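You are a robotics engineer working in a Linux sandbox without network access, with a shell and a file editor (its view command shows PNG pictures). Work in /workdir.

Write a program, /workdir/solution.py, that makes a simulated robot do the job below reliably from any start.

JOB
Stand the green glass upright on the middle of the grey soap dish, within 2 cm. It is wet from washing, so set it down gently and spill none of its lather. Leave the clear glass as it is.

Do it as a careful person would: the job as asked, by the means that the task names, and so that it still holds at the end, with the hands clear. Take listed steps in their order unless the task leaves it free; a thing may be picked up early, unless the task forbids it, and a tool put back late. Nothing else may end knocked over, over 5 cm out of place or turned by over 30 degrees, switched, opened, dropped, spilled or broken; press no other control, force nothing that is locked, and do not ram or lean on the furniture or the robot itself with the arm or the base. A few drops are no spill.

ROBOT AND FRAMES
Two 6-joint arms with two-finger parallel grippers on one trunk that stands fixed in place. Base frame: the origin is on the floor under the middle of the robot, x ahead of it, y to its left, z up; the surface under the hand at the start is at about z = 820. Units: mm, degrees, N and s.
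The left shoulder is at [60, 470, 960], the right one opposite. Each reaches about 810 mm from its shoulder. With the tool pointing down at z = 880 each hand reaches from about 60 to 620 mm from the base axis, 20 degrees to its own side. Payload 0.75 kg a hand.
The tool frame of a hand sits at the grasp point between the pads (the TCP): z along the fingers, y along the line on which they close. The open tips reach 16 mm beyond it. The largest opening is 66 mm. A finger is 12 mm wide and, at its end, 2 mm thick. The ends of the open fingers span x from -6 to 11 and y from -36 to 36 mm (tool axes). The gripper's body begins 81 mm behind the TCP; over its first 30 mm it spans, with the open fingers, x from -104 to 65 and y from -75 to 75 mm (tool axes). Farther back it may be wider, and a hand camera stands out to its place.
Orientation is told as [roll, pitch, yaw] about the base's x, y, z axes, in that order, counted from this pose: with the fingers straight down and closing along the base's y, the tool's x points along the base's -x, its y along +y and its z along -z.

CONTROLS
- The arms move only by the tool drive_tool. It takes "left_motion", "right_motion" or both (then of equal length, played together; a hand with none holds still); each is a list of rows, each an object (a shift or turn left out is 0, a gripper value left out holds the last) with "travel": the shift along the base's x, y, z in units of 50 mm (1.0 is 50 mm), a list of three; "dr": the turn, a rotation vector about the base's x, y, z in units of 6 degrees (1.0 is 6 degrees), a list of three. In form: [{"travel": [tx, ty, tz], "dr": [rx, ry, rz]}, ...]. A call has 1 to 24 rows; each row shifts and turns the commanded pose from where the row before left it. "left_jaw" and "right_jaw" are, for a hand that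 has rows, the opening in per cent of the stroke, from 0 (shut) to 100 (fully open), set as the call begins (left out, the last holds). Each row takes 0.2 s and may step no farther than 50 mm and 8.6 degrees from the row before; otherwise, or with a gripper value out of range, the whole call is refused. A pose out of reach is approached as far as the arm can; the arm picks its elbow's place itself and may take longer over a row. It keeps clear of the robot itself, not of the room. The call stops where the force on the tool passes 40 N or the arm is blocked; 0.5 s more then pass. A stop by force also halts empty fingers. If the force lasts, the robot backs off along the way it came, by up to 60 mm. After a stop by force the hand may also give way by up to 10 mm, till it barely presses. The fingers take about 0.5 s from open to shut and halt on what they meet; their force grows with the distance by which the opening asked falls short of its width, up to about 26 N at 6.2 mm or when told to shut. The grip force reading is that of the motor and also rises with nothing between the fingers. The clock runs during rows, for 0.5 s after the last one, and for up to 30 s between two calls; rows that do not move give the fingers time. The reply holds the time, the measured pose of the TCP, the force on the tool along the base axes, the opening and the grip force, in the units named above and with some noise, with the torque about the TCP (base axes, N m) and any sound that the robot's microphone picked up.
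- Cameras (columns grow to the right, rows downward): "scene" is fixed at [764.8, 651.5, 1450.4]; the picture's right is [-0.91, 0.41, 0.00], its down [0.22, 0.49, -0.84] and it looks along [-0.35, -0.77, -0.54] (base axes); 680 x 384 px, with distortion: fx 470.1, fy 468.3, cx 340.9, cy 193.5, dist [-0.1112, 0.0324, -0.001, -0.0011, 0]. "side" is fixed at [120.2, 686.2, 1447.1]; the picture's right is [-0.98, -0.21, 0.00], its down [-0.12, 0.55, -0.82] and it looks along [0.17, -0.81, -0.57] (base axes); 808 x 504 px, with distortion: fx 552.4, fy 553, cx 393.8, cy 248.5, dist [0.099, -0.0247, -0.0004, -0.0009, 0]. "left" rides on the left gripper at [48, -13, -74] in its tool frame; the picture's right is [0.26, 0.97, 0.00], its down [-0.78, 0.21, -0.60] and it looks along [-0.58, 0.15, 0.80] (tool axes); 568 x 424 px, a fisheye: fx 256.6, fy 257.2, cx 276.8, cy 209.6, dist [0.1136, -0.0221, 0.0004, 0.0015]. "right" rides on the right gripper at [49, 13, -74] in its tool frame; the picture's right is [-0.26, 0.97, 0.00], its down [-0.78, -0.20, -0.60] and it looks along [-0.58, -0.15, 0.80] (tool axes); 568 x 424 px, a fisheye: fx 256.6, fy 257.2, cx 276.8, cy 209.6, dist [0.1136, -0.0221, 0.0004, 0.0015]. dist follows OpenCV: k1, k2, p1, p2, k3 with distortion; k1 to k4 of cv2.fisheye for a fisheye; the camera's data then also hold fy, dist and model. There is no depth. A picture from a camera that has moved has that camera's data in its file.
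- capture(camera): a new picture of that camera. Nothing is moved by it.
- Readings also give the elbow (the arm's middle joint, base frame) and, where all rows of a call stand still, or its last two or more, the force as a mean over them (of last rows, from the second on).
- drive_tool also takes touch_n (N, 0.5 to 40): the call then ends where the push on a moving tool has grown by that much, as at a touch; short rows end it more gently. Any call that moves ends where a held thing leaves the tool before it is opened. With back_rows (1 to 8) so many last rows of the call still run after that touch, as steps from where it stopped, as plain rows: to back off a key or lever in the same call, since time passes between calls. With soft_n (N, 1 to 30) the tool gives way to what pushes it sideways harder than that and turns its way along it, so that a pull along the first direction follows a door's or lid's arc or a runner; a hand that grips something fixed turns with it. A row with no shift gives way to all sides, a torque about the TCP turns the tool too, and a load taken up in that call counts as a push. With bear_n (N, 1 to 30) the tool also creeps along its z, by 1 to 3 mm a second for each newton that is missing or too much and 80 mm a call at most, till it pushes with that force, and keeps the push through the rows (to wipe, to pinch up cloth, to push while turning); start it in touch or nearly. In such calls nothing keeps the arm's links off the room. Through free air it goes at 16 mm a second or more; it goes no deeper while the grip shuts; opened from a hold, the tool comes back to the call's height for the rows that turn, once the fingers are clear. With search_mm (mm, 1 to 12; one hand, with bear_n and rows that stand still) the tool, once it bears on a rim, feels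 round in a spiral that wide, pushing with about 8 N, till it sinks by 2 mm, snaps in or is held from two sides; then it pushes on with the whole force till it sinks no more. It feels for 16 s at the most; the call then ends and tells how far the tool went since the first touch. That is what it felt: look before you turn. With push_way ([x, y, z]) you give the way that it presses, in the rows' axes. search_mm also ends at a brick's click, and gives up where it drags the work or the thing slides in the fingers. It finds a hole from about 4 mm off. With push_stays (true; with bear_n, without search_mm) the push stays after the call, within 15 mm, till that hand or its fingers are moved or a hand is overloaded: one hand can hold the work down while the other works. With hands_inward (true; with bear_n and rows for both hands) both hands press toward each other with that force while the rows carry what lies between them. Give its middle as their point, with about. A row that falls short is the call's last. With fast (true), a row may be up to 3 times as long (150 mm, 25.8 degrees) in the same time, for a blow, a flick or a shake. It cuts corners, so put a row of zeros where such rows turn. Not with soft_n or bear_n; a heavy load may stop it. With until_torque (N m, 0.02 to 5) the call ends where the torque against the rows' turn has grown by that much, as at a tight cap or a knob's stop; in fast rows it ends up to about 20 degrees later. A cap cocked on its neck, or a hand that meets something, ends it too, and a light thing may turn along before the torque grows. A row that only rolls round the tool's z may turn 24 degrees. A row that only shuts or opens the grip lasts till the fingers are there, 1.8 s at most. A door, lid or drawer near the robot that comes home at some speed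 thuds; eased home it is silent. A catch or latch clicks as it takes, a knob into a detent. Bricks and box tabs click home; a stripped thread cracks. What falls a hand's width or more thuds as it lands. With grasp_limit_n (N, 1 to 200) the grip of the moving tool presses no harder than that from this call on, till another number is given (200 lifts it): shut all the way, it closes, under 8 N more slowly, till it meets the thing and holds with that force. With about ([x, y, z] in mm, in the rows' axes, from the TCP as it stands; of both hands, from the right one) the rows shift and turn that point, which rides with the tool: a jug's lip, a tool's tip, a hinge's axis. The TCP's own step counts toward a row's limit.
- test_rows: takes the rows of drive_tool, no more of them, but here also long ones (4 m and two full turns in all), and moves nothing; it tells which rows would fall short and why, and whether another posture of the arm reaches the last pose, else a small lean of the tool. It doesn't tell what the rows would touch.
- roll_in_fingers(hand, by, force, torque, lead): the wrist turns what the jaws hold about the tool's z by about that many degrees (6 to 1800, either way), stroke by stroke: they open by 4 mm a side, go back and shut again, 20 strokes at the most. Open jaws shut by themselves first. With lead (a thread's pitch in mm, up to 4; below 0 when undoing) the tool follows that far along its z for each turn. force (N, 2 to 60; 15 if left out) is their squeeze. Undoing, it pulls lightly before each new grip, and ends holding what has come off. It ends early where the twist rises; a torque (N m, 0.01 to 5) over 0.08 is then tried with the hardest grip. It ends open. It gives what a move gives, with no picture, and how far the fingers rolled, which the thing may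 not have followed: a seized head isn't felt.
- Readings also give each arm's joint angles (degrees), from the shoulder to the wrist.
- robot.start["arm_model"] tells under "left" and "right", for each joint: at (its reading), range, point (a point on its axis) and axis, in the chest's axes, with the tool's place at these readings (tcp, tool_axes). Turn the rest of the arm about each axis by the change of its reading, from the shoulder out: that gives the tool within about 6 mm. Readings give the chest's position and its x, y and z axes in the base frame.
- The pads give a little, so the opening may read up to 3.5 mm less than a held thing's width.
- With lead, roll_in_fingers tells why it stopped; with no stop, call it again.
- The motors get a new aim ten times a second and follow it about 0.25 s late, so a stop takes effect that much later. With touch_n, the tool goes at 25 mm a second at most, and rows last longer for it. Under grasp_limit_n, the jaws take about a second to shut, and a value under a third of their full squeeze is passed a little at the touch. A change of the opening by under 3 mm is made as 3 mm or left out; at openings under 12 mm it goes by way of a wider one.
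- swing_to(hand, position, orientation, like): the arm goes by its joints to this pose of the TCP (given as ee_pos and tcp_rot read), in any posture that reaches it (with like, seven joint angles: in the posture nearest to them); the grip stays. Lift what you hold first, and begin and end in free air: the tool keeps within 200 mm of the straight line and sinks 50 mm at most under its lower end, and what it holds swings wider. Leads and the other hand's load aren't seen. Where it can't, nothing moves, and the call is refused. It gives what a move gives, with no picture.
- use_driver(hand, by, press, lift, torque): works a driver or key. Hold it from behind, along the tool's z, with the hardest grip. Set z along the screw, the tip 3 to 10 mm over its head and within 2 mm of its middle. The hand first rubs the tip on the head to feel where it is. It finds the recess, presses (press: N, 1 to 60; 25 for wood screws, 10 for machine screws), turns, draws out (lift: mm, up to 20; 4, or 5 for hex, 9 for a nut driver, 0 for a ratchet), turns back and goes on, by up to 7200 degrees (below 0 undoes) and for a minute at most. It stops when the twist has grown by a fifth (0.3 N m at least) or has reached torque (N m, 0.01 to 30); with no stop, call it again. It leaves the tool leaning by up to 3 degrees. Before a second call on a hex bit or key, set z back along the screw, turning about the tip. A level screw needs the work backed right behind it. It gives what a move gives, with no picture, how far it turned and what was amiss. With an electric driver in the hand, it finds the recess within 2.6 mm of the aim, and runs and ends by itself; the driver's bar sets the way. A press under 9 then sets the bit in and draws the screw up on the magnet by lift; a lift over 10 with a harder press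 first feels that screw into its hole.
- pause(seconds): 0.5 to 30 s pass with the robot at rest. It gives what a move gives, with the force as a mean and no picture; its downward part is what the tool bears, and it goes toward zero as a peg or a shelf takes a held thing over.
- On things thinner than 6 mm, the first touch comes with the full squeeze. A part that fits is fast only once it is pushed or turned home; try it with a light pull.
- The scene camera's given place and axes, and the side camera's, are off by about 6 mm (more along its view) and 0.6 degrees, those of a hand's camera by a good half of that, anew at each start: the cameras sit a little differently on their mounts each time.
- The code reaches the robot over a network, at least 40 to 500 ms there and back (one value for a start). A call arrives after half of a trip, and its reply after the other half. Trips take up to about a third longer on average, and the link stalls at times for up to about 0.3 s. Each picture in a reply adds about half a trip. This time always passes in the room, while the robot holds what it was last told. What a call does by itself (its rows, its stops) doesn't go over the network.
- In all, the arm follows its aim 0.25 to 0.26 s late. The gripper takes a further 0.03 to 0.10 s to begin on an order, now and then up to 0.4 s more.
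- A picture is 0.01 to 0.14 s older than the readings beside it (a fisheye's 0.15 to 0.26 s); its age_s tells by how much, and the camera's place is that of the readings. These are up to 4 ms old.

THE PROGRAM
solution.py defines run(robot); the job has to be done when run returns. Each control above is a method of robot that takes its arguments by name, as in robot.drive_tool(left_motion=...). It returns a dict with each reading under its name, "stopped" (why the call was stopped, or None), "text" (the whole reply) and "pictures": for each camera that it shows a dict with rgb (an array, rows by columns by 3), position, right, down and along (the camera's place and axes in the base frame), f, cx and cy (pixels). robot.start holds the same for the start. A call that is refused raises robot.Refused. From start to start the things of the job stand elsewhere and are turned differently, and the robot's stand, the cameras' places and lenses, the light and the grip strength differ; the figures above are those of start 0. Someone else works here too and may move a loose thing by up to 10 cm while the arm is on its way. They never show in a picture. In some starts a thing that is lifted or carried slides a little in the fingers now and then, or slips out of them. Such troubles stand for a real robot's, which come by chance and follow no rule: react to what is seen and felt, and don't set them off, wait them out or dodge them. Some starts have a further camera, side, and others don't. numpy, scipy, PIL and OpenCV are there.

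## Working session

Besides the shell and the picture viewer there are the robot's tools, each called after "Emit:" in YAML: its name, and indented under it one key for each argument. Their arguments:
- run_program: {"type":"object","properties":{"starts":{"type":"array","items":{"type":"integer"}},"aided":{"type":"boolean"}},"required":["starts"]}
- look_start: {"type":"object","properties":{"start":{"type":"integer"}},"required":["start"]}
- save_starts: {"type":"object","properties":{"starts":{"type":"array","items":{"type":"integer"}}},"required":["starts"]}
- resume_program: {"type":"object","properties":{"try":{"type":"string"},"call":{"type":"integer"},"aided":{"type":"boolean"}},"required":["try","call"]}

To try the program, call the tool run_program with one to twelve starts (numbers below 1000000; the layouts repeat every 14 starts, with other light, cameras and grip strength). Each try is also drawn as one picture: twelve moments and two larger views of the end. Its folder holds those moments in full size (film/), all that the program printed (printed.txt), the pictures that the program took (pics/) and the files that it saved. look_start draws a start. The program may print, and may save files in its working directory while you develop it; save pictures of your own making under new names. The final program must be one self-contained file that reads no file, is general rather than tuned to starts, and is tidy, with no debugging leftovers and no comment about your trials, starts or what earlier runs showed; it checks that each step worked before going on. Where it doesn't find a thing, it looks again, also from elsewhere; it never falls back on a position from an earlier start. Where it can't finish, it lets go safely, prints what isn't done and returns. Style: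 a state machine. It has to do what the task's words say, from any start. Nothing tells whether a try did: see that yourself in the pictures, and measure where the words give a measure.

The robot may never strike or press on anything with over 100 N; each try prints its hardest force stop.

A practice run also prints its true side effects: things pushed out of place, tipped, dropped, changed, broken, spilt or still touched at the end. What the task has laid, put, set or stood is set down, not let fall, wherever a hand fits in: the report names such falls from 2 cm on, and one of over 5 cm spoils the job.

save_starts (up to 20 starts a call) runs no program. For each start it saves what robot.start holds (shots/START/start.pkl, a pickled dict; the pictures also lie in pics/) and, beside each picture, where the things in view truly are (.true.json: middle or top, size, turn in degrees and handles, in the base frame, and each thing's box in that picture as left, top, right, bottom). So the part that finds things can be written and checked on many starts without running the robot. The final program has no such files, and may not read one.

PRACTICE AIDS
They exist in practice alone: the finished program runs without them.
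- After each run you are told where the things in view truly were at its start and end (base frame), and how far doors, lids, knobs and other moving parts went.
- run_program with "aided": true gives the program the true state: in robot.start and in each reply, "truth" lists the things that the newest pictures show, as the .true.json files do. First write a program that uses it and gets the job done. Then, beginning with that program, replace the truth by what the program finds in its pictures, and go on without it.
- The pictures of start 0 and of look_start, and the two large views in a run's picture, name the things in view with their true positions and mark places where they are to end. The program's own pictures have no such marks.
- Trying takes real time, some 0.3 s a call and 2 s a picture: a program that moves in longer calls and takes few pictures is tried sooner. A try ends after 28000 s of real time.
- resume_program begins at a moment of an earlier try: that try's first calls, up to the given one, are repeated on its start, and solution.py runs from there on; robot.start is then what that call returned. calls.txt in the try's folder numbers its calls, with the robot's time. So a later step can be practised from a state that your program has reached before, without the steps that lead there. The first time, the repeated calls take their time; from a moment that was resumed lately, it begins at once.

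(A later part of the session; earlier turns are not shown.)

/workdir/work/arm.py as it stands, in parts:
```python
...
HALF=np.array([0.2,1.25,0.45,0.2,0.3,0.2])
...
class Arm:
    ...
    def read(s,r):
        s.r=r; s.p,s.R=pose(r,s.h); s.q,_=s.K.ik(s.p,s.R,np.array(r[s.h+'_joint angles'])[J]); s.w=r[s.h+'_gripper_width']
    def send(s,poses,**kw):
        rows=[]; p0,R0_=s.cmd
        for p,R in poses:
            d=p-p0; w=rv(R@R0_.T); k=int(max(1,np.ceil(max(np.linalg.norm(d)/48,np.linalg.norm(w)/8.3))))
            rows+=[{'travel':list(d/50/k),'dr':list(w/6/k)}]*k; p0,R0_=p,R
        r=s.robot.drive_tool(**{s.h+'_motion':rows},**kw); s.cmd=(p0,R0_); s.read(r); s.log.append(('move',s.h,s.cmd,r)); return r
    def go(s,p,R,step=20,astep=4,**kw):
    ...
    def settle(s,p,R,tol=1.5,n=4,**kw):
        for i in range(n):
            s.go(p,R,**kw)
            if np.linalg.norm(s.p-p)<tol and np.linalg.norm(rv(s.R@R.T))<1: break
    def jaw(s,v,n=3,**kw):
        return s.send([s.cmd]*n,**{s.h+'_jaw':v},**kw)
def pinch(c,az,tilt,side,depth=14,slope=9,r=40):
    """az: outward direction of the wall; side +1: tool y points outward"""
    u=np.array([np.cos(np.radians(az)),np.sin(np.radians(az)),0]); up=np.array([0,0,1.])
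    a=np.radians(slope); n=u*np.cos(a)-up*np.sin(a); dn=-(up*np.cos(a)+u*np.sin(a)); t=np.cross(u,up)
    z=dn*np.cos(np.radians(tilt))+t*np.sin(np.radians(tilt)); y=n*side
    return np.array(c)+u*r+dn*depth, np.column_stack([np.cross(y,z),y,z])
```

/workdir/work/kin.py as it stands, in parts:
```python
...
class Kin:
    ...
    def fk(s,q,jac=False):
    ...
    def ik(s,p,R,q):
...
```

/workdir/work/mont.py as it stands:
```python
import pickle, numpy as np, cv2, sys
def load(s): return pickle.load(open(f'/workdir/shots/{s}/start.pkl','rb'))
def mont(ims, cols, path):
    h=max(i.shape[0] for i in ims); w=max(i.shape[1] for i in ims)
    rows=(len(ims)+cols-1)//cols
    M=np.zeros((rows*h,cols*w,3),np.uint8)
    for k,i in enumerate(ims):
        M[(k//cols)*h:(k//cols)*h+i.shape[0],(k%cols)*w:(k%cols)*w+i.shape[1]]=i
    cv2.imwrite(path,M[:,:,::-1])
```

Emit:
resume_program:
  try: "006_start12"
  call: 32
  aided: true

```text
start 12: the program ran to its end; ended at 75 s after 10 calls; force stops 0; side effects: none; picture: runs/008_start12/film.png
truly, at the start (base frame, mm): glass middle [667.0, -365.0, 857.0], turned -92.0 degrees; soap dish middle [297.0, 150.0, 832.0], turned -27.0 degrees; microfibre cloth middle [534.0, -427.0, 827.0], its own corners [[467.0, -348.0, 821.0], [465.0, -361.0, 823.0], [461.0, -359.0, 827.0], [472.0, -351.0, 831.0]], 27% lying open
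truly, at the end (base frame, mm): glass middle [678.0, -380.0, 857.0], turned -109.0 degrees; soap dish middle [297.0, 150.0, 832.0], turned -27.0 degrees; microfibre cloth middle [534.0, -427.0, 827.0], its own corners [[467.0, -348.0, 821.0], [465.0, -361.0, 823.0], [461.0, -359.0, 827.0], [472.0, -351.0, 831.0]], 27% lying open; glass middle [684.0, -533.0, 862.0], turned -90.0 degrees; foam soap bottle middle [837.0, -528.0, 884.0], turned -134.0 degrees; foam soap pump middle [839.0, -524.0, 980.0], slid to -0.0 (shut 0.0, open 15.0); lemon mouthwash bottle middle [949.0, -368.0, 914.0], turned -118.0 degrees; aloe shower gel bottle middle [944.0, -436.0, 918.0], turned -178.0 degrees; notice card middle [477.0, -620.0, 820.0], turned -90.0 degrees; mouthwash cap middle [949.0, -368.0, 1009.0], turned -118.0 degrees; drain stopper middle [628.0, -98.0, 669.0], turned to 90.0 degrees (shut 0.0, open 90.0); shower gel cap middle [944.0, -436.0, 1014.0], turned -178.0 degrees; socket lid middle [816.0, -634.0, 995.0], turned to -0.0 degrees (shut 0.0, open 100.0); tap lever middle [859.0, -94.0, 970.0], turned to -0.0 degrees (shut 0.0, open 25.0); temperature lever middle [872.0, -94.0, 953.0], turned to -3.0 degrees (shut -45.0, open 45.0)
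truly, parts that move: foam soap pump slides from 0 (shut) to 15 (open) mm: -0 at the start, -0 to -0 on the way, -0 at the end; socket lid turns from 0 (shut) to 100 (open) degrees: -0 at the start, -0 to -0 on the way, -0 at the end; tap lever turns from 0 (shut) to 25 (open) degrees: -0 at the start, -0 to -0 on the way, -0 at the end; drain stopper turns from 0 (shut) to 90 (open) degrees: 90 at the start, 90 to 90 on the way, 90 at the end; temperature lever turns from -45 (shut) to 45 (open) degrees: -3 at the start, -3 to -3 on the way, -3 at the end
3.6 33.0
hold [([675.0, -381.0, 859.0], 4)]
hold [([675.0, -381.0, 859.0], 5)]
hold [([675.0, -381.0, 859.0], 5)]
hold [([676.0, -381.0, 859.0], 5)]
```

```bash
cd /workdir; cat > solution.py <<'E'
import numpy as np
def run(robot):
    for k in range(12):
        r=robot.pause(seconds=0.5)
        print(r['time_s'],r['right_ee_pos'],r['right_tcp_rot'],r['right_contact_force'],r['right_ft_torque'],r['right_gripper_width'],r['right_gripper_force'])
        if k%2==0: robot.capture(camera='right')
    robot.capture(camera='scene');robot.capture(camera='side')
E
```

```text
(no output)
```

Emit:
resume_program:
  try: "006_start12"
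  call: 36

```text
start 12: the program ran to its end; ended at 73 s after 20 calls; force stops 0; side effects: glass green is still touched; picture: runs/009_start12/film.png
truly, at the start (base frame, mm): glass middle [667.0, -365.0, 857.0], turned -92.0 degrees; soap dish middle [297.0, 150.0, 832.0], turned -27.0 degrees; microfibre cloth middle [534.0, -427.0, 827.0], its own corners [[467.0, -348.0, 821.0], [465.0, -361.0, 823.0], [461.0, -359.0, 827.0], [472.0, -351.0, 831.0]], 27% lying open
truly, at the end (base frame, mm): glass middle [675.0, -378.0, 886.0], turned -110.0 degrees; soap dish middle [297.0, 150.0, 832.0], turned -27.0 degrees; microfibre cloth middle [534.0, -427.0, 827.0], its own corners [[467.0, -348.0, 821.0], [465.0, -361.0, 823.0], [461.0, -359.0, 827.0], [472.0, -351.0, 831.0]], 27% lying open; glass middle [684.0, -533.0, 862.0], turned -90.0 degrees; foam soap bottle middle [837.0, -528.0, 884.0], turned -134.0 degrees; foam soap pump middle [839.0, -524.0, 980.0], slid to -0.0 (shut 0.0, open 15.0); lemon mouthwash bottle middle [949.0, -368.0, 914.0], turned -118.0 degrees; aloe shower gel bottle middle [944.0, -436.0, 918.0], turned -178.0 degrees; mouthwash cap middle [949.0, -368.0, 1009.0], turned -118.0 degrees; shower gel cap middle [944.0, -436.0, 1014.0], turned -178.0 degrees; notice card middle [477.0, -620.0, 820.0], turned -90.0 degrees; socket lid middle [816.0, -634.0, 995.0], turned to -0.0 degrees (shut 0.0, open 100.0); tap lever middle [859.0, -94.0, 970.0], turned to -0.0 degrees (shut 0.0, open 25.0); temperature lever middle [872.0, -94.0, 953.0], turned to -3.0 degrees (shut -45.0, open 45.0); drain stopper middle [628.0, -98.0, 669.0], turned to 90.0 degrees (shut 0.0, open 90.0)
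truly, parts that move: foam soap pump slides from 0 (shut) to 15 (open) mm: -0 at the start, -0 to -0 on the way, -0 at the end; drain stopper turns from 0 (shut) to 90 (open) degrees: 90 at the start, 90 to 90 on the way, 90 at the end; socket lid turns from 0 (shut) to 100 (open) degrees: -0 at the start, -0 to -0 on the way, -0 at the end; tap lever turns from 0 (shut) to 25 (open) degrees: -0 at the start, -0 to -0 on the way, -0 at the end; temperature lever turns from -45 (shut) to 45 (open) degrees: -3 at the start, -3 to -3 on the way, -3 at the end
57.7 [643.7, -351.0, 900.5] [-9.8, -19.7, 57.0] [1.1, 0.1, -10.2] [0.02, -0.21, -0.07] 3.3 32.8
59.2 [643.7, -350.7, 901.2] [-9.9, -19.8, 57.1] [12.2, 0.7, -7.7] [0.03, 0.08, -0.01] 3.3 33.2
60.4 [643.8, -350.9, 901.8] [-10.0, -19.8, 57.1] [9.0, 1.1, -7.1] [-0.01, 0.05, 0.0] 3.3 32.6
61.9 [644.2, -350.5, 902.4] [-10.0, -19.8, 57.1] [10.0, 1.8, -6.5] [0.02, 0.04, -0.02] 3.3 33.1
63.1 [644.3, -350.4, 902.9] [-10.1, -19.9, 57.1] [10.3, 0.9, -6.8] [-0.01, 0.04, 0.0] 3.3 32.7
64.6 [644.2, -350.4, 903.7] [-10.1, -19.9, 57.1] [11.0, 2.0, -6.2] [-0.02, 0.08, 0.01] 3.3 33.2
65.8 [644.3, -350.3, 904.1] [-10.1, -20.0, 57.2] [10.6, 1.4, -6.2] [-0.01, 0.01, -0.02] 3.3 32.7
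67.3 [644.4, -350.3, 904.7] [-10.2, -20.0, 57.2] [9.9, 0.9, -5.2] [0.0, 0.08, 0.0] 3.3 33.1
68.5 [644.5, -350.3, 905.1] [-10.2, -20.0, 57.2] [9.8, 0.6, -5.5] [0.0, -0.01, 0.01] 3.3 32.9
69.9 [644.6, -350.2, 905.6] [-10.3, -20.1, 57.2] [8.7, 1.1, -5.7] [0.0, 0.12, -0.03] 3.3 33.1
71.1 [644.7, -350.2, 906.0] [-10.3, -20.1, 57.2] [10.5, 1.6, -5.2] [0.0, 0.08, 0.0] 3.3 32.5
72.6 [644.9, -349.9, 906.6] [-10.3, -20.1, 57.3] [9.9, 1.6, -5.9] [0.02, 0.06, 0.01] 3.3 33.1
```

```bash
cd /workdir; cat >> work/arm.py <<'E'
def solve(a,p,R):
    sh=a.K.pt[1]; w=p-200*R[:,2]-sh; az=np.degrees(np.arctan2(w[1],w[0]))*a.K.ax[0][2]
    q,e=a.K.ik(p,R,[az,30,60,0,60,0])
    q[5]=(q[5]+180)%360-180
    ok=e<0.5 and np.all(q>a.K.rng[:,0]+2) and np.all(q<a.K.rng[:,1]-2) and q[2]>22
    return q,ok
def goq(a,qt):
    n=int(np.ceil(np.abs(qt-a.q).max()/5)); q0=a.q.copy(); off=a.mid+np.sign(qt-q0)*HALF
    qs=[q0+(qt-q0)*(i+1)/n+off for i in range(n)]
    for k in range(0,n,12):
        a.send([a.K.fk(q) for q in qs[k:k+12]])
    a.qc=qs[-1]
E
cat work/kin.py work/arm.py > solution.py; cat >> solution.py <<'E'
import pickle
def run(robot):
    log=[]; Z=np.array([0,0,1.])
    A={h:Arm(robot,h,log) for h in ('left','right')}
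    a=A['right']
    def cap(c,tag=''):
        r=robot.capture(camera=c); log.append(('cap',c,{h:(a.p,a.R,a.w) for h,a in A.items()},r,tag))
        for t in r['truth']:
            if t['name']=='glass' and t['size'][2]==75:
                G[:]=t['centre']; print('  ',tag,'t',a.r['time_s'],t['centre'],'tilt',t['tilt'],'yaw',t['yaw'],'in hand',np.round(a.R.T@(G-a.p)),'w',a.w,a.r['right_gripper_force'])
        return r
    G=np.array([t for t in robot.start['truth'] if t['name']=='glass' and t['size'][2]==75][0]['centre'])
    try:
        for k,(az,tilt,depth) in enumerate([(135,20,22),(125,35,20),(140,20,20),(128,30,20),(132,25,22),(125,38,20)]):
            p,R=pinch([G[0],G[1],895],az+8,tilt,-1,r=38,depth=depth)
            q,ok=solve(a,p-R[:,2]*60,R)
            print('variant',az,tilt,depth,np.round(q),ok)
            if not ok: continue
            if k==0: a.jaw(55,1); goq(a,q)
            a.settle(p-R[:,2]*60,R,n=2)
            a.settle(p,R,step=10,n=2)
            a.jaw(0,6)
            a.go(p+25*Z,R,step=5); cap('right','up')
            a.read(robot.pause(seconds=5)); cap('right','hold')
            q=a.p.copy()
            a.go(q-(G[2]-857+3)*Z,R,step=3); a.jaw(50,4)
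            a.go(a.p-a.R[:,2]*70,a.R,step=10); cap('right','out')
    finally:
        pickle.dump((robot.start,log),open('log.pkl','wb'))
E
```

```text
(no output)
```

Emit:
run_program:
  starts: [5,12]
  aided: true

```text
start 5: the program ran to its end; ended at 128 s after 77 calls; force stops 0; side effects: none; picture: runs/010_start5/film.png
truly, at the start (base frame, mm): glass middle [671.0, -386.0, 857.0], turned 28.0 degrees; soap dish middle [324.0, 156.0, 832.0], turned 178.0 degrees; microfibre cloth middle [534.0, -427.0, 827.0], its own corners [[467.0, -348.0, 821.0], [465.0, -361.0, 823.0], [461.0, -359.0, 827.0], [472.0, -351.0, 831.0]], 27% lying open
truly, at the end (base frame, mm): glass middle [695.0, -389.0, 857.0], turned 31.0 degrees; soap dish middle [324.0, 156.0, 832.0], turned 178.0 degrees; microfibre cloth middle [534.0, -427.0, 827.0], its own corners [[467.0, -348.0, 821.0], [465.0, -361.0, 823.0], [461.0, -359.0, 827.0], [472.0, -351.0, 831.0]], 27% lying open; glass middle [685.0, -509.0, 862.0], turned -90.0 degrees; foam soap pump middle [839.0, -500.0, 980.0], slid to -0.0 (shut 0.0, open 15.0); foam soap bottle middle [837.0, -504.0, 884.0], turned -134.0 degrees; notice card middle [477.0, -620.0, 820.0], turned -90.0 degrees; socket lid middle [816.0, -634.0, 995.0], turned to -0.0 degrees (shut 0.0, open 100.0); aloe shower gel bottle middle [944.0, -412.0, 918.0], turned -178.0 degrees; lemon mouthwash bottle middle [949.0, -344.0, 914.0], turned -118.0 degrees; shower gel cap middle [944.0, -412.0, 1014.0], turned -178.0 degrees; mouthwash cap middle [949.0, -344.0, 1009.0], turned -118.0 degrees; tap lever middle [859.0, -94.0, 970.0], turned to -0.0 degrees (shut 0.0, open 25.0); temperature lever middle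 [872.0, -94.0, 953.0], turned to -3.0 degrees (shut -45.0, open 45.0); drain stopper middle [628.0, -98.0, 669.0], turned to 90.0 degrees (shut 0.0, open 90.0)
truly, parts that move: foam soap pump slides from 0 (shut) to 15 (open) mm: -0 at the start, -0 to -0 on the way, -0 at the end; drain stopper turns from 0 (shut) to 90 (open) degrees: 90 at the start, 90 to 90 on the way, 90 at the end; tap lever turns from 0 (shut) to 25 (open) degrees: -0 at the start, -0 to -0 on the way, -0 at the end; temperature lever turns from -45 (shut) to 45 (open) degrees: -3 at the start, -3 to -3 on the way, -3 at the end; socket lid turns from 0 (shut) to 100 (open) degrees: -0 at the start, -0 to -0 on the way, -0 at the end
variant 135 20 22 [  6.  32.  71.  10.  57. 128.] True
   up t 13.1 [667.0, -385.0, 868.0] tilt 14 yaw 25.0 in hand [-10.  27.  27.] w 9.3 1.2
   hold t 18.8 [675.0, -384.0, 878.0] tilt 5 yaw 31.0 in hand [-4. 33. 25.] w 4.5 33.3
   out t 25.6 [680.0, -380.0, 857.0] tilt 0 yaw 31.0 in hand [  0.  32. 100.] w 33.4 0.1
variant 125 35 20 [  5.  27.  86.  25.  37. 123.] True
   up t 33.6 [676.0, -382.0, 876.0] tilt 2 yaw 27.0 in hand [-15.  31.  16.] w 8.2 33.3
   hold t 39.3 [678.0, -382.0, 880.0] tilt 3 yaw 27.0 in hand [-15.  31.  17.] w 8.1 33.2
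   out t 46.1 [683.0, -385.0, 857.0] tilt 0 yaw 28.0 in hand [-18.  33.  92.] w 33.1 0.0
variant 140 20 20 [  5.  35.  65.  12.  61. 122.] True
   up t 54.4 [683.0, -384.0, 876.0] tilt 1 yaw 31.0 in hand [-6. 32. 21.] w 4.8 32.9
   hold t 60.0 [685.0, -384.0, 880.0] tilt 2 yaw 31.0 in hand [-5. 33. 22.] w 4.6 32.7
   out t 66.5 [688.0, -385.0, 857.0] tilt 0 yaw 32.0 in hand [-5. 33. 94.] w 32.7 0.0
variant 128 30 20 [  5.  30.  77.  19.  45. 126.] True
   up t 75.1 [687.0, -384.0, 877.0] tilt 2 yaw 28.0 in hand [-11.  32.  18.] w 7.0 32.9
   hold t 80.7 [688.0, -384.0, 881.0] tilt 3 yaw 28.0 in hand [-11.  32.  18.] w 7.0 33.0
   out t 87.6 [690.0, -385.0, 857.0] tilt 0 yaw 29.0 in hand [-13.  31.  93.] w 33.1 0.0
variant 132 25 22 [  5.  34.  70.  14.  53. 127.] True
   up t 95.2 [689.0, -386.0, 876.0] tilt 1 yaw 27.0 in hand [-9. 32. 18.] w 6.8 33.5
   hold t 100.8 [690.0, -386.0, 880.0] tilt 2 yaw 28.0 in hand [-9. 31. 18.] w 6.6 32.8
   out t 107.3 [693.0, -388.0, 857.0] tilt 0 yaw 29.0 in hand [-10.  30.  92.] w 32.5 0.0
variant 125 38 20 [  3.  28.  85.  31.  36. 116.] True
   up t 115.0 [689.0, -390.0, 876.0] tilt 5 yaw 27.0 in hand [-15.  31.  16.] w 8.2 32.8
   hold t 120.7 [691.0, -391.0, 881.0] tilt 5 yaw 27.0 in hand [-15.  32.  16.] w 8.2 33.5
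   out t 127.3 [695.0, -389.0, 857.0] tilt 0 yaw 31.0 in hand [-19.  32.  92.] w 33.1 0.1

start 12: the program ran to its end; ended at 136 s after 78 calls; force stops 0; side effects: none; picture: runs/010_start12/film.png
truly, at the start (base frame, mm): glass middle [667.0, -365.0, 857.0], turned -92.0 degrees; soap dish middle [297.0, 150.0, 832.0], turned -27.0 degrees; microfibre cloth middle [534.0, -427.0, 827.0], its own corners [[467.0, -348.0, 821.0], [465.0, -361.0, 823.0], [461.0, -359.0, 827.0], [472.0, -351.0, 831.0]], 27% lying open
truly, at the end (base frame, mm): glass middle [677.0, -399.0, 857.0], turned -146.0 degrees; soap dish middle [297.0, 150.0, 832.0], turned -27.0 degrees; microfibre cloth middle [534.0, -427.0, 827.0], its own corners [[467.0, -348.0, 821.0], [465.0, -361.0, 823.0], [461.0, -359.0, 827.0], [472.0, -351.0, 831.0]], 27% lying open; glass middle [684.0, -533.0, 862.0], turned -90.0 degrees; foam soap pump middle [839.0, -524.0, 980.0], slid to -0.0 (shut 0.0, open 15.0); foam soap bottle middle [837.0, -528.0, 884.0], turned -134.0 degrees; notice card middle [477.0, -620.0, 820.0], turned -90.0 degrees; socket lid middle [816.0, -634.0, 995.0], turned to -0.0 degrees (shut 0.0, open 100.0); aloe shower gel bottle middle [944.0, -436.0, 918.0], turned -178.0 degrees; lemon mouthwash bottle middle [949.0, -368.0, 914.0], turned -118.0 degrees; shower gel cap middle [944.0, -436.0, 1014.0], turned -178.0 degrees; mouthwash cap middle [949.0, -368.0, 1009.0], turned -118.0 degrees; tap lever middle [859.0, -94.0, 970.0], turned to -0.0 degrees (shut 0.0, open 25.0); temperature lever middle [872.0, -94.0, 953.0], turned to -3.0 degrees (shut -45.0, open 45.0); drain stopper middle [628.0, -98.0, 669.0], turned to 90.0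 degrees (shut 0.0, open 90.0)
truly, parts that move: drain stopper turns from 0 (shut) to 90 (open) degrees: 90 at the start, 90 to 90 on the way, 90 at the end; tap lever turns from 0 (shut) to 25 (open) degrees: -0 at the start, -0 to -0 on the way, -0 at the end; temperature lever turns from -45 (shut) to 45 (open) degrees: -3 at the start, -3 to -3 on the way, -3 at the end; foam soap pump slides from 0 (shut) to 15 (open) mm: -0 at the start, -0 to -0 on the way, -0 at the end; socket lid turns from 0 (shut) to 100 (open) degrees: -0 at the start, -0 to -0 on the way, -0 at the end
variant 135 20 22 [  9.  32.  71.   9.  57. 131.] True
   up t 14.8 [671.0, -368.0, 871.0] tilt 9 yaw -99.0 in hand [-9. 35. 26.] w 10.2 0.1
   hold t 20.8 [673.0, -367.0, 875.0] tilt 9 yaw -99.0 in hand [-9. 36. 26.] w 4.7 33.3
   out t 27.0 [676.0, -360.0, 857.0] tilt 0 yaw -95.0 in hand [ -2.  36. 100.] w 32.7 0.0
variant 125 35 20 [  7.  27.  86.  23.  36. 126.] True
   up t 35.7 [672.0, -369.0, 873.0] tilt 4 yaw -106.0 in hand [-20.  38.  15.] w 7.5 32.9
   hold t 41.7 [674.0, -369.0, 877.0] tilt 4 yaw -106.0 in hand [-20.  38.  16.] w 7.4 32.9
   out t 48.1 [673.0, -369.0, 857.0] tilt 0 yaw -107.0 in hand [-26.  35.  89.] w 33.4 0.0
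variant 140 20 20 [  7.  33.  69.  12.  59. 123.] True
   up t 58.4 [675.0, -376.0, 881.0] tilt 4 yaw -114.0 in hand [-10.  37.  16.] w 5.5 32.7
   hold t 64.4 [676.0, -376.0, 885.0] tilt 5 yaw -114.0 in hand [-10.  37.  16.] w 5.5 33.4
   out t 71.6 [677.0, -377.0, 857.0] tilt 0 yaw -112.0 in hand [-12.  36.  87.] w 33.5 0.1
variant 128 30 20 [  6.  28.  81.  19.  44. 127.] True
   up t 80.3 [678.0, -386.0, 877.0] tilt 4 yaw -125.0 in hand [-16.  38.  17.] w 6.5 33.1
   hold t 86.3 [679.0, -387.0, 881.0] tilt 4 yaw -125.0 in hand [-17.  38.  17.] w 6.5 32.8
   out t 93.0 [680.0, -386.0, 857.0] tilt 0 yaw -126.0 in hand [-16.  35.  89.] w 32.5 0.0
variant 132 25 22 [  5.  31.  74.  15.  52. 126.] True
   up t 101.2 [679.0, -393.0, 871.0] tilt 6 yaw -134.0 in hand [-14.  36.  20.] w 5.9 32.8
   hold t 107.2 [680.0, -393.0, 875.0] tilt 6 yaw -134.0 in hand [-15.  36.  20.] w 5.8 33.1
   out t 113.6 [682.0, -388.0, 857.0] tilt 0 yaw -132.0 in hand [-12.  32.  92.] w 32.8 0.2
variant 125 38 20 [  3.  26.  88.  32.  35. 115.] True
   up t 123.2 [678.0, -398.0, 869.0] tilt 5 yaw -148.0 in hand [-22.  39.  14.] w 7.5 32.9
   hold t 129.2 [680.0, -397.0, 870.0] tilt 8 yaw -147.0 in hand [-22.  38.  17.] w 7.2 33.1
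   out t 135.2 [677.0, -399.0, 857.0] tilt 0 yaw -146.0 in hand [-27.  36.  87.] w 32.9 0.2
```

```bash
cd /workdir; python3 -c "
import sys,glob; sys.path.insert(0,'work')
from mont import *
ims=[]
for d in sorted(glob.glob('runs/010*')):
    fs=sorted(glob.glob(d+'/pics/*_right.png'))[1:]
    for f in fs:
        im=cv2.imread(f)[20:300,250:530,::-1]; im=(255*(im/255.)**0.7).astype(np.uint8); cv2.putText(im,f[5:],(3,15),0,0.4,(255,255,0),1); ims.append(im)
mont(ims,6,'work/o.png')
"
```

```text
(no output)
```

View /workdir/work/o.png

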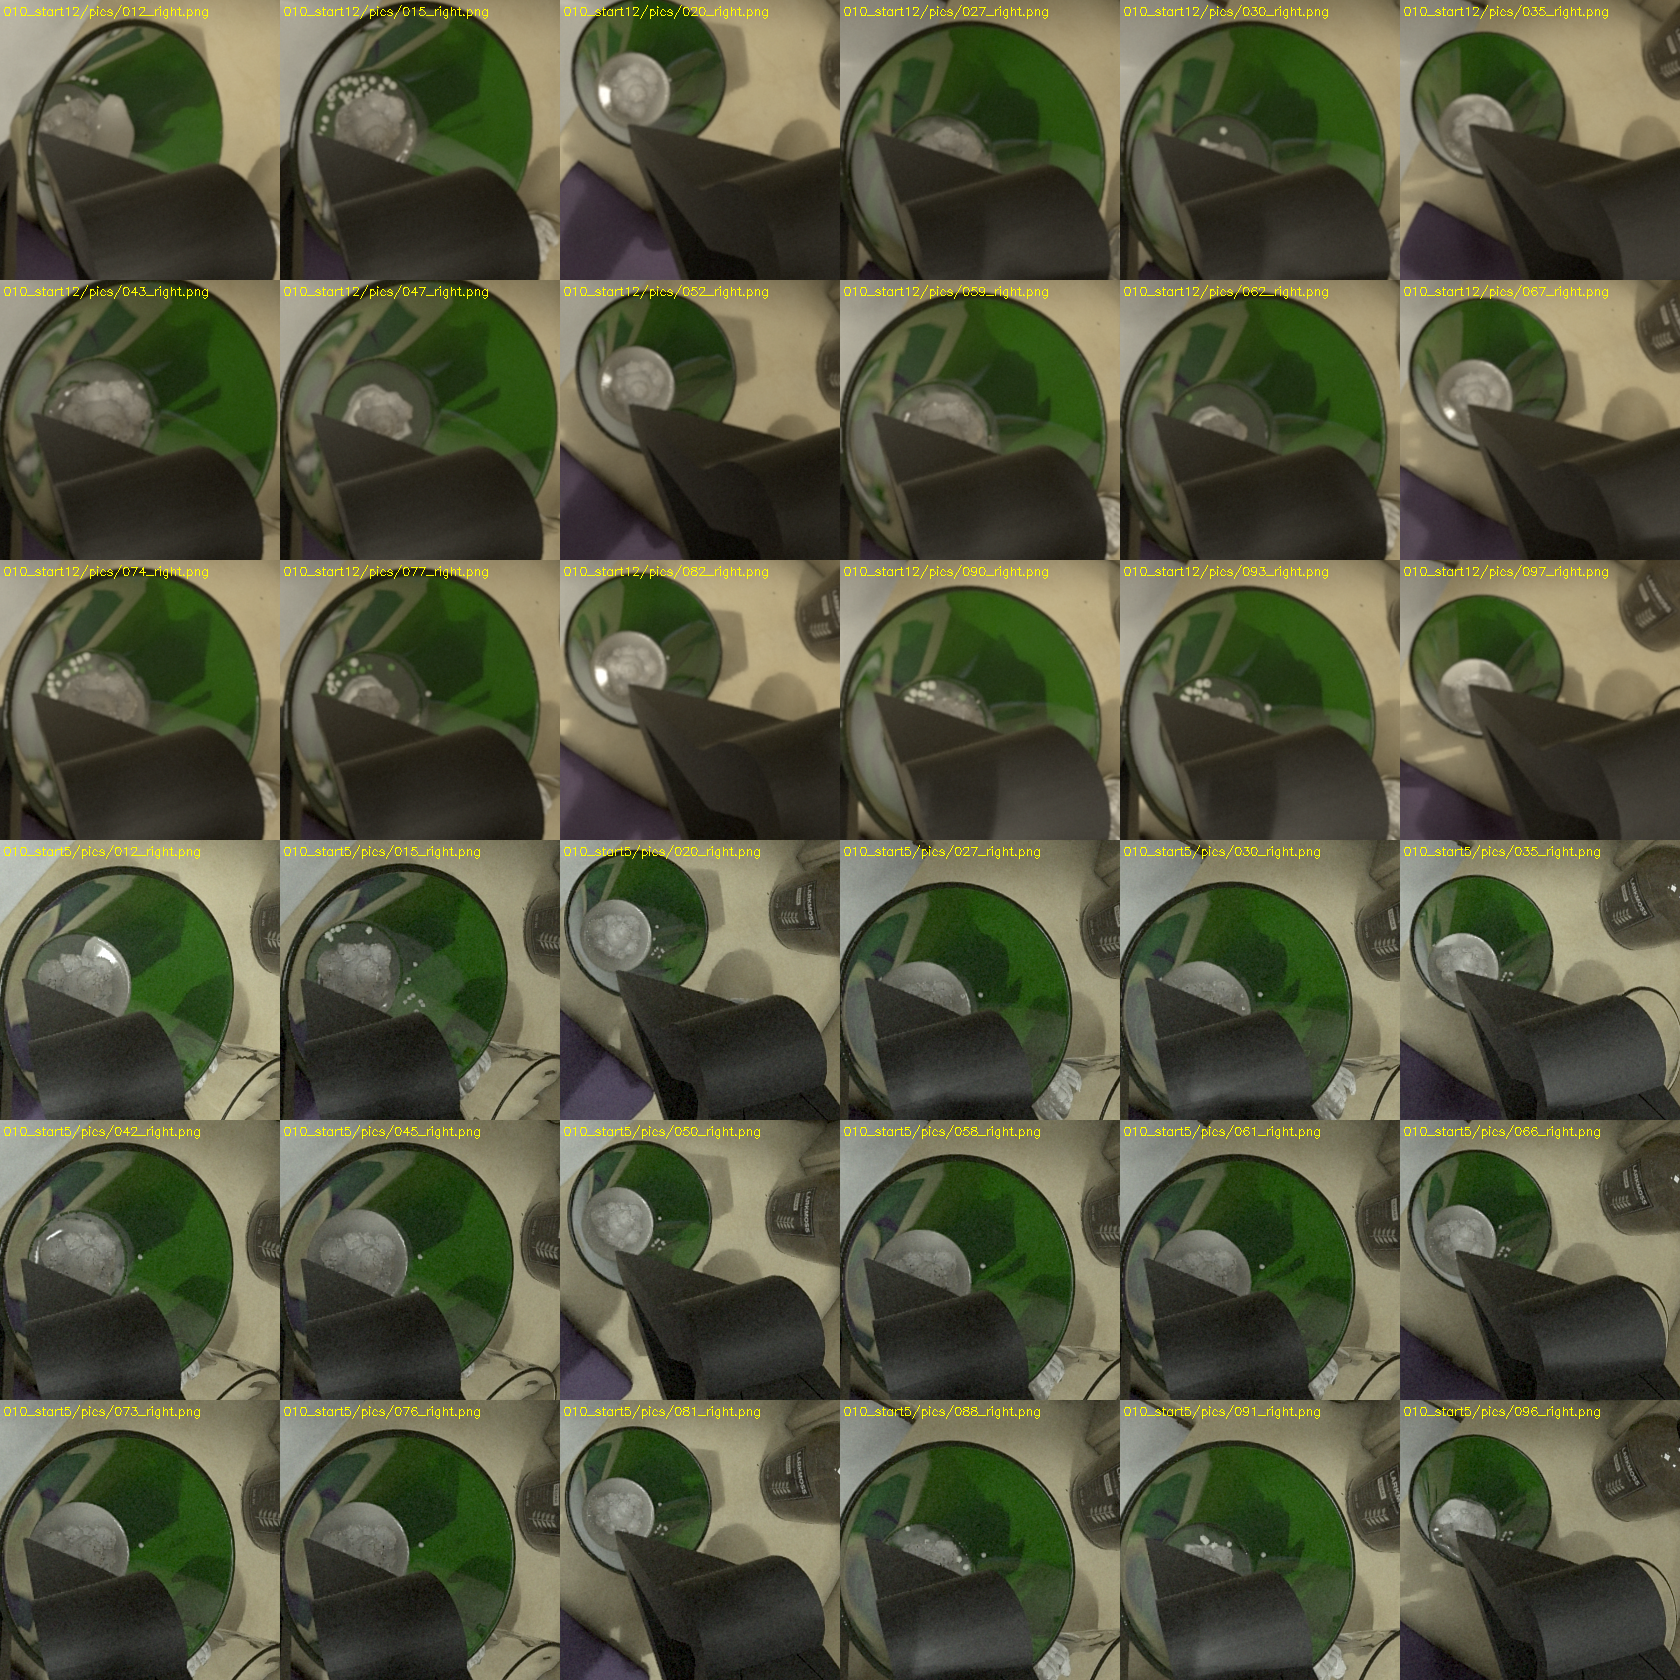

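```bash
cd /workdir; python3 -c "
import pickle,glob
for d in sorted(glob.glob('runs/010*'))+['runs/005_start1']:
    log=pickle.load(open(d+'/log.pkl','rb'))[1]
    print(d)
    for l in log[:18]:
        r=l[3]
        if l[0]=='move': print('  ',r['time_s'],r['right_ee_pos'],r['right_gripper_width'],r['right_gripper_force'],r['stopped'], [k for k in r if 'sound' in k or 'hear' in k])
        else: print('   cap',r['taken'],r['pictures'][l[1]]['age_s'])
"
```

```text
runs/010_start12
   1.1 [348.4, -231.9, 1037.1] 36.0 0.0 None []
   4.3 [527.1, -278.9, 964.1] 36.0 0.0 None []
   6.4 [618.0, -356.3, 920.4] 36.0 0.0 None []
   7.3 [619.4, -356.1, 921.0] 36.0 0.1 None []
   8.2 [619.9, -355.2, 927.6] 36.0 0.1 None []
   10.1 [637.4, -344.3, 872.1] 36.0 0.0 None []
   11.0 [638.8, -344.7, 873.2] 36.0 0.1 None []
   13.1 [639.3, -345.0, 873.5] 5.7 33.3 None []
   14.8 [639.9, -344.2, 892.8] 10.2 0.1 None []
   cap  0.183
   cap  0.167
   23.2 [641.0, -343.1, 882.3] 4.7 33.9 None []
   24.9 [639.8, -343.0, 879.8] 32.7 0.0 None []
   27.0 [615.9, -356.3, 944.5] 32.7 0.0 None []
   cap  0.171
   29.0 [623.8, -356.8, 925.9] 32.7 0.0 None []
   30.0 [621.4, -352.1, 923.0] 32.7 0.1 None []
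   31.9 [653.1, -334.7, 876.3] 32.7 0.1 None []
runs/010_start5
   0.8 [302.2, -183.3, 1078.9] 36.0 0.1 None []
   3.8 [555.4, -290.2, 960.9] 36.0 0.0 None []
   5.1 [621.0, -377.3, 917.8] 36.0 0.0 None []
   5.9 [622.2, -377.8, 917.4] 36.0 0.0 None []
   6.7 [623.8, -376.6, 929.5] 36.0 0.0 None []
   8.6 [642.2, -363.9, 873.6] 36.0 0.1 None []
   9.4 [643.5, -366.1, 872.9] 36.0 0.1 None []
   11.4 [643.8, -366.4, 872.2] 5.4 33.0 None []
   13.1 [642.1, -366.0, 892.5] 9.3 1.2 None []
   cap  0.178
   cap  0.173
   21.1 [645.0, -365.4, 878.7] 4.3 33.1 None []
   23.5 [645.3, -365.7, 878.7] 33.4 0.1 None []
   25.6 [621.4, -379.9, 943.7] 33.4 0.1 None []
   cap  0.203
   27.3 [627.0, -373.9, 925.5] 33.4 0.1 None []
   28.1 [624.5, -372.0, 923.1] 33.4 0.1 None []
   30.0 [656.3, -355.2, 876.0] 33.4 0.0 None []
runs/005_start1
   2.8 [350.5, -228.9, 1069.1] 66.0 0.0 None []
   3.8 [350.5, -228.9, 1069.1] 36.0 0.3 None []
   8.0 [643.5, -365.4, 916.3] 36.0 0.0 None []
   8.7 [646.9, -363.6, 926.2] 36.0 0.1 None []
   9.7 [647.3, -365.1, 929.9] 36.0 0.1 None []
   cap  0.247
   11.6 [679.8, -365.2, 882.9] 36.0 0.0 None []
   12.5 [679.9, -364.7, 881.2] 36.0 0.2 None []
   cap  0.247
   cap  0.046
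   14.7 [680.3, -364.0, 881.0] 6.8 20.6 None []
   cap  0.256
   16.6 [679.2, -366.1, 920.1] 4.4 20.9 None []
   17.3 [680.6, -365.5, 926.9] 4.0 20.8 None []
   cap  0.229
   cap  0.028
   21.1 [431.3, -326.2, 939.5] 3.2 21.0 None []
   cap  0.248
```

```bash
cd /workdir; cat work/kin.py work/arm.py > solution.py; cat >> solution.py <<'E'
import pickle
def run(robot):
    log=[]; Z=np.array([0,0,1.])
    A={h:Arm(robot,h,log) for h in ('left','right')}
    a=A['right']
    def cap(c,tag='',pr=True):
        r=robot.capture(camera=c); log.append(('cap',c,{h:(a.p,a.R,a.w) for h,a in A.items()},r,tag))
        for t in r['truth']:
            if t['name']=='glass' and t['size'][2]==75:
                G[:]=t['centre']
                if pr: print('  ',tag,t['centre'][2],'tilt',t['tilt'],'in hand',np.round(a.R.T@(G-a.p)),'w',a.w,a.r['right_gripper_force'])
        return r
    G=np.array([t for t in robot.start['truth'] if t['name']=='glass' and t['size'][2]==75][0]['centre'])
    V={667:[(128,30,20,f) for f in (200,20,15,11,8)]+[(170,0,20,200),(170,0,20,15),(160,8,20,200)],686:[(128,30,20,200),(135,20,20,200),(125,38,20,200),(128,30,20,12),(170,0,20,200),(170,0,20,12),(160,8,20,200),(170,0,28,200)]}[int(G[0])]
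    try:
        for k,(az,tilt,depth,f) in enumerate(V):
            p,R=pinch([G[0],G[1],895],az+8,tilt,-1,r=38,depth=depth)
            q,ok=solve(a,p-R[:,2]*60,R)
            tag=str((az,tilt,depth,f))
            if not ok: continue
            if k==0: a.jaw(55,1); goq(a,q)
            a.settle(p-R[:,2]*60,R,n=2)
            a.settle(p,R,step=10,n=2)
            a.jaw(0,9,grasp_limit_n=f); w0=a.w; h0=np.round(a.R.T@(G-a.p))
            a.go(p+25*Z,R,step=5); w1=(a.w,a.r['right_gripper_force'])
            a.read(robot.pause(seconds=6)); cap('right',tag+str((w0,w1)))
            q=a.p.copy()
            a.go(q-(G[2]-857+3)*Z,R,step=3); a.jaw(50,4)
            a.go(a.p-a.R[:,2]*70,a.R,step=10); cap('right','out',False)
    finally:
        pickle.dump((robot.start,log),open('log.pkl','wb'))
E
cat > work/liq.py <<'E'
import sys,glob; sys.path.insert(0,'/workdir/work')
from mont import *
ims=[]
for d in sorted(glob.glob(f'/workdir/runs/{sys.argv[1]}*')):
    for l in pickle.load(open(d+'/log.pkl','rb'))[1]:
        if l[0]=='cap' and l[4]!='out':
            im=l[3]['pictures'][l[1]]['rgb'][70:230,250:410]; im=cv2.resize((255*(im/255.)**0.7).astype(np.uint8),None,fx=1.25,fy=1.25); cv2.putText(im,l[4][:19],(3,15),0,0.45,(255,255,0),1); ims.append(im)
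mont(ims,8,'/workdir/work/o.png')
E
```

```text
(no output)
```

Emit:
run_program:
  starts: [12,1]
  aided: true

```text
start 12: the program ran to its end; ended at 195 s after 95 calls; force stops 0; side effects: none; picture: runs/011_start12/film.png
truly, at the start (base frame, mm): glass middle [667.0, -365.0, 857.0], turned -92.0 degrees; soap dish middle [297.0, 150.0, 832.0], turned -27.0 degrees; microfibre cloth middle [534.0, -427.0, 827.0], its own corners [[467.0, -348.0, 821.0], [465.0, -361.0, 823.0], [461.0, -359.0, 827.0], [472.0, -351.0, 831.0]], 27% lying open
truly, at the end (base frame, mm): glass middle [684.0, -421.0, 857.0], turned -160.0 degrees; soap dish middle [297.0, 150.0, 832.0], turned -27.0 degrees; glass middle [684.0, -533.0, 862.0], turned -90.0 degrees; microfibre cloth middle [534.0, -427.0, 827.0], its own corners [[467.0, -348.0, 821.0], [465.0, -361.0, 823.0], [461.0, -359.0, 827.0], [472.0, -351.0, 831.0]], 27% lying open; foam soap pump middle [839.0, -524.0, 980.0], slid to -0.0 (shut 0.0, open 15.0); foam soap bottle middle [837.0, -528.0, 884.0], turned -134.0 degrees; notice card middle [477.0, -620.0, 820.0], turned -90.0 degrees; socket lid middle [816.0, -634.0, 995.0], turned to -0.0 degrees (shut 0.0, open 100.0); aloe shower gel bottle middle [944.0, -436.0, 918.0], turned -178.0 degrees; shower gel cap middle [944.0, -436.0, 1014.0], turned -178.0 degrees; lemon mouthwash bottle middle [949.0, -368.0, 914.0], turned -118.0 degrees; mouthwash cap middle [949.0, -368.0, 1009.0], turned -118.0 degrees; tap lever middle [859.0, -94.0, 970.0], turned to -0.0 degrees (shut 0.0, open 25.0); temperature lever middle [872.0, -94.0, 953.0], turned to -3.0 degrees (shut -45.0, open 45.0); drain stopper middle [628.0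, -98.0, 669.0], turned to 90.0 degrees (shut 0.0, open 90.0)
truly, parts that move: drain stopper turns from 0 (shut) to 90 (open) degrees: 90 at the start, 90 to 90 on the way, 90 at the end; tap lever turns from 0 (shut) to 25 (open) degrees: -0 at the start, -0 to -0 on the way, -0 at the end; temperature lever turns from -45 (shut) to 45 (open) degrees: -3 at the start, -3 to -3 on the way, -3 at the end; foam soap pump slides from 0 (shut) to 15 (open) mm: -0 at the start, -0 to -0 on the way, -0 at the end; socket lid turns from 0 (shut) to 100 (open) degrees: -0 at the start, -0 to -0 on the way, -0 at the end
   (128, 30, 20, 200)(6.5, (6.4, 32.9)) 882.0 tilt 5 in hand [-17.  38.  16.] w 6.4 33.1
   (128, 30, 20, 20)(7.4, (6.9, 24.1)) 878.0 tilt 5 in hand [-19.  37.  20.] w 6.8 23.6
   (128, 30, 20, 15)(8.0, (7.9, 12.4)) 881.0 tilt 1 in hand [-18.  37.  15.] w 7.7 26.1
   (128, 30, 20, 11)(7.7, (6.9, 17.7)) 877.0 tilt 5 in hand [-20.  37.  20.] w 6.9 17.9
   (128, 30, 20, 8)(7.5, (7.4, 22.2)) 880.0 tilt 1 in hand [-20.  38.  16.] w 7.3 22.4
   (170, 0, 20, 200)(3.2, (10.6, 1.7)) 879.0 tilt 3 in hand [-1. 36. 27.] w 3.1 32.5
   (170, 0, 20, 15)(3.5, (3.5, 17.3)) 884.0 tilt 1 in hand [-1. 35. 19.] w 3.5 16.7
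   (160, 8, 20, 200)(3.3, (3.2, 33.1)) 883.0 tilt 2 in hand [-6. 35. 22.] w 3.2 33.0

start 1: the program ran to its end; ended at 185 s after 97 calls; force stops 2, the hardest at 40 N; side effects: none; picture: runs/011_start1/film.png
truly, at the start (base frame, mm): glass middle [686.0, -400.0, 857.0], turned 21.0 degrees; soap dish middle [320.0, 156.0, 832.0], turned 82.0 degrees; microfibre cloth middle [534.0, -427.0, 827.0], its own corners [[467.0, -348.0, 821.0], [465.0, -361.0, 823.0], [461.0, -359.0, 827.0], [472.0, -351.0, 831.0]], 27% lying open; white lid middle [585.0, 445.0, 1030.0], turned -60.0 degrees; water bottle middle [585.0, 445.0, 926.0], turned -60.0 degrees
truly, at the end (base frame, mm): glass middle [712.0, -396.0, 857.0], turned 36.0 degrees; soap dish middle [320.0, 156.0, 832.0], turned 82.0 degrees; glass middle [685.0, -512.0, 862.0], turned -90.0 degrees; microfibre cloth middle [534.0, -427.0, 827.0], its own corners [[467.0, -348.0, 821.0], [465.0, -361.0, 823.0], [461.0, -359.0, 827.0], [472.0, -351.0, 831.0]], 27% lying open; foam soap pump middle [840.0, -503.0, 980.0], slid to -0.0 (shut 0.0, open 15.0); foam soap bottle middle [837.0, -507.0, 884.0], turned -134.0 degrees; aloe shower gel bottle middle [944.0, -415.0, 918.0], turned -178.0 degrees; socket lid middle [816.0, -633.0, 995.0], turned to -0.0 degrees (shut 0.0, open 100.0); lemon mouthwash bottle middle [949.0, -347.0, 914.0], turned -118.0 degrees; shower gel cap middle [944.0, -415.0, 1014.0], turned -178.0 degrees; mouthwash cap middle [949.0, -347.0, 1009.0], turned -118.0 degrees; notice card middle [477.0, -620.0, 820.0], turned -90.0 degrees; tap lever middle [859.0, -94.0, 970.0], turned to -0.0 degrees (shut 0.0, open 25.0); temperature lever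 middle [872.0, -93.0, 953.0], turned to -3.0 degrees (shut -45.0, open 45.0); drain stopper middle [628.0, -98.0, 669.0], turned to 90.0 degrees (shut 0.0, open 90.0); white lid middle [585.0, 445.0, 1030.0], turned -60.0 degrees
truly, parts that move: foam soap pump slides from 0 (shut) to 15 (open) mm: -0 at the start, -0 to -0 on the way, -0 at the end; drain stopper turns from 0 (shut) to 90 (open) degrees: 90 at the start, 90 to 90 on the way, 90 at the end; tap lever turns from 0 (shut) to 25 (open) degrees: -0 at the start, -0 to -0 on the way, -0 at the end; temperature lever turns from -45 (shut) to 45 (open) degrees: -3 at the start, -3 to -3 on the way, -3 at the end; socket lid turns from 0 (shut) to 100 (open) degrees: -0 at the start, -0 to -0 on the way, -0 at the end
   (128, 30, 20, 200)(7.2, (6.0, 21.1)) 879.0 tilt 8 in hand [-10.  34.  22.] w 6.0 20.9
   (135, 20, 20, 200)(5.2, (5.2, 20.6)) 880.0 tilt 2 in hand [-8. 34. 22.] w 5.2 21.5
   (125, 38, 20, 200)(9.6, (7.6, 21.1)) 876.0 tilt 7 in hand [-15.  34.  19.] w 7.6 21.1
   (128, 30, 20, 12)(7.6, (7.6, 15.1)) 875.0 tilt 2 in hand [-17.  33.  22.] w 7.6 15.2
   (170, 0, 20, 200)(3.6, (3.6, 20.8)) 892.0 tilt 1 in hand [ 2. 34. 23.] w 3.6 20.8
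   (170, 0, 20, 12)(3.6, (3.6, 13.1)) 895.0 tilt 0 in hand [ 3. 34. 15.] w 3.6 12.6
   (160, 8, 20, 200)(4.8, (4.4, 21.0)) 882.0 tilt 2 in hand [-3. 33. 19.] w 4.4 21.4
   (170, 0, 28, 200)(2.8, (2.8, 21.6)) 881.0 tilt 1 in hand [ 0. 33. 14.] w 2.8 21.1
```

```bash
cd /workdir; python3 work/liq.py 011
```

```text
(no output)
```

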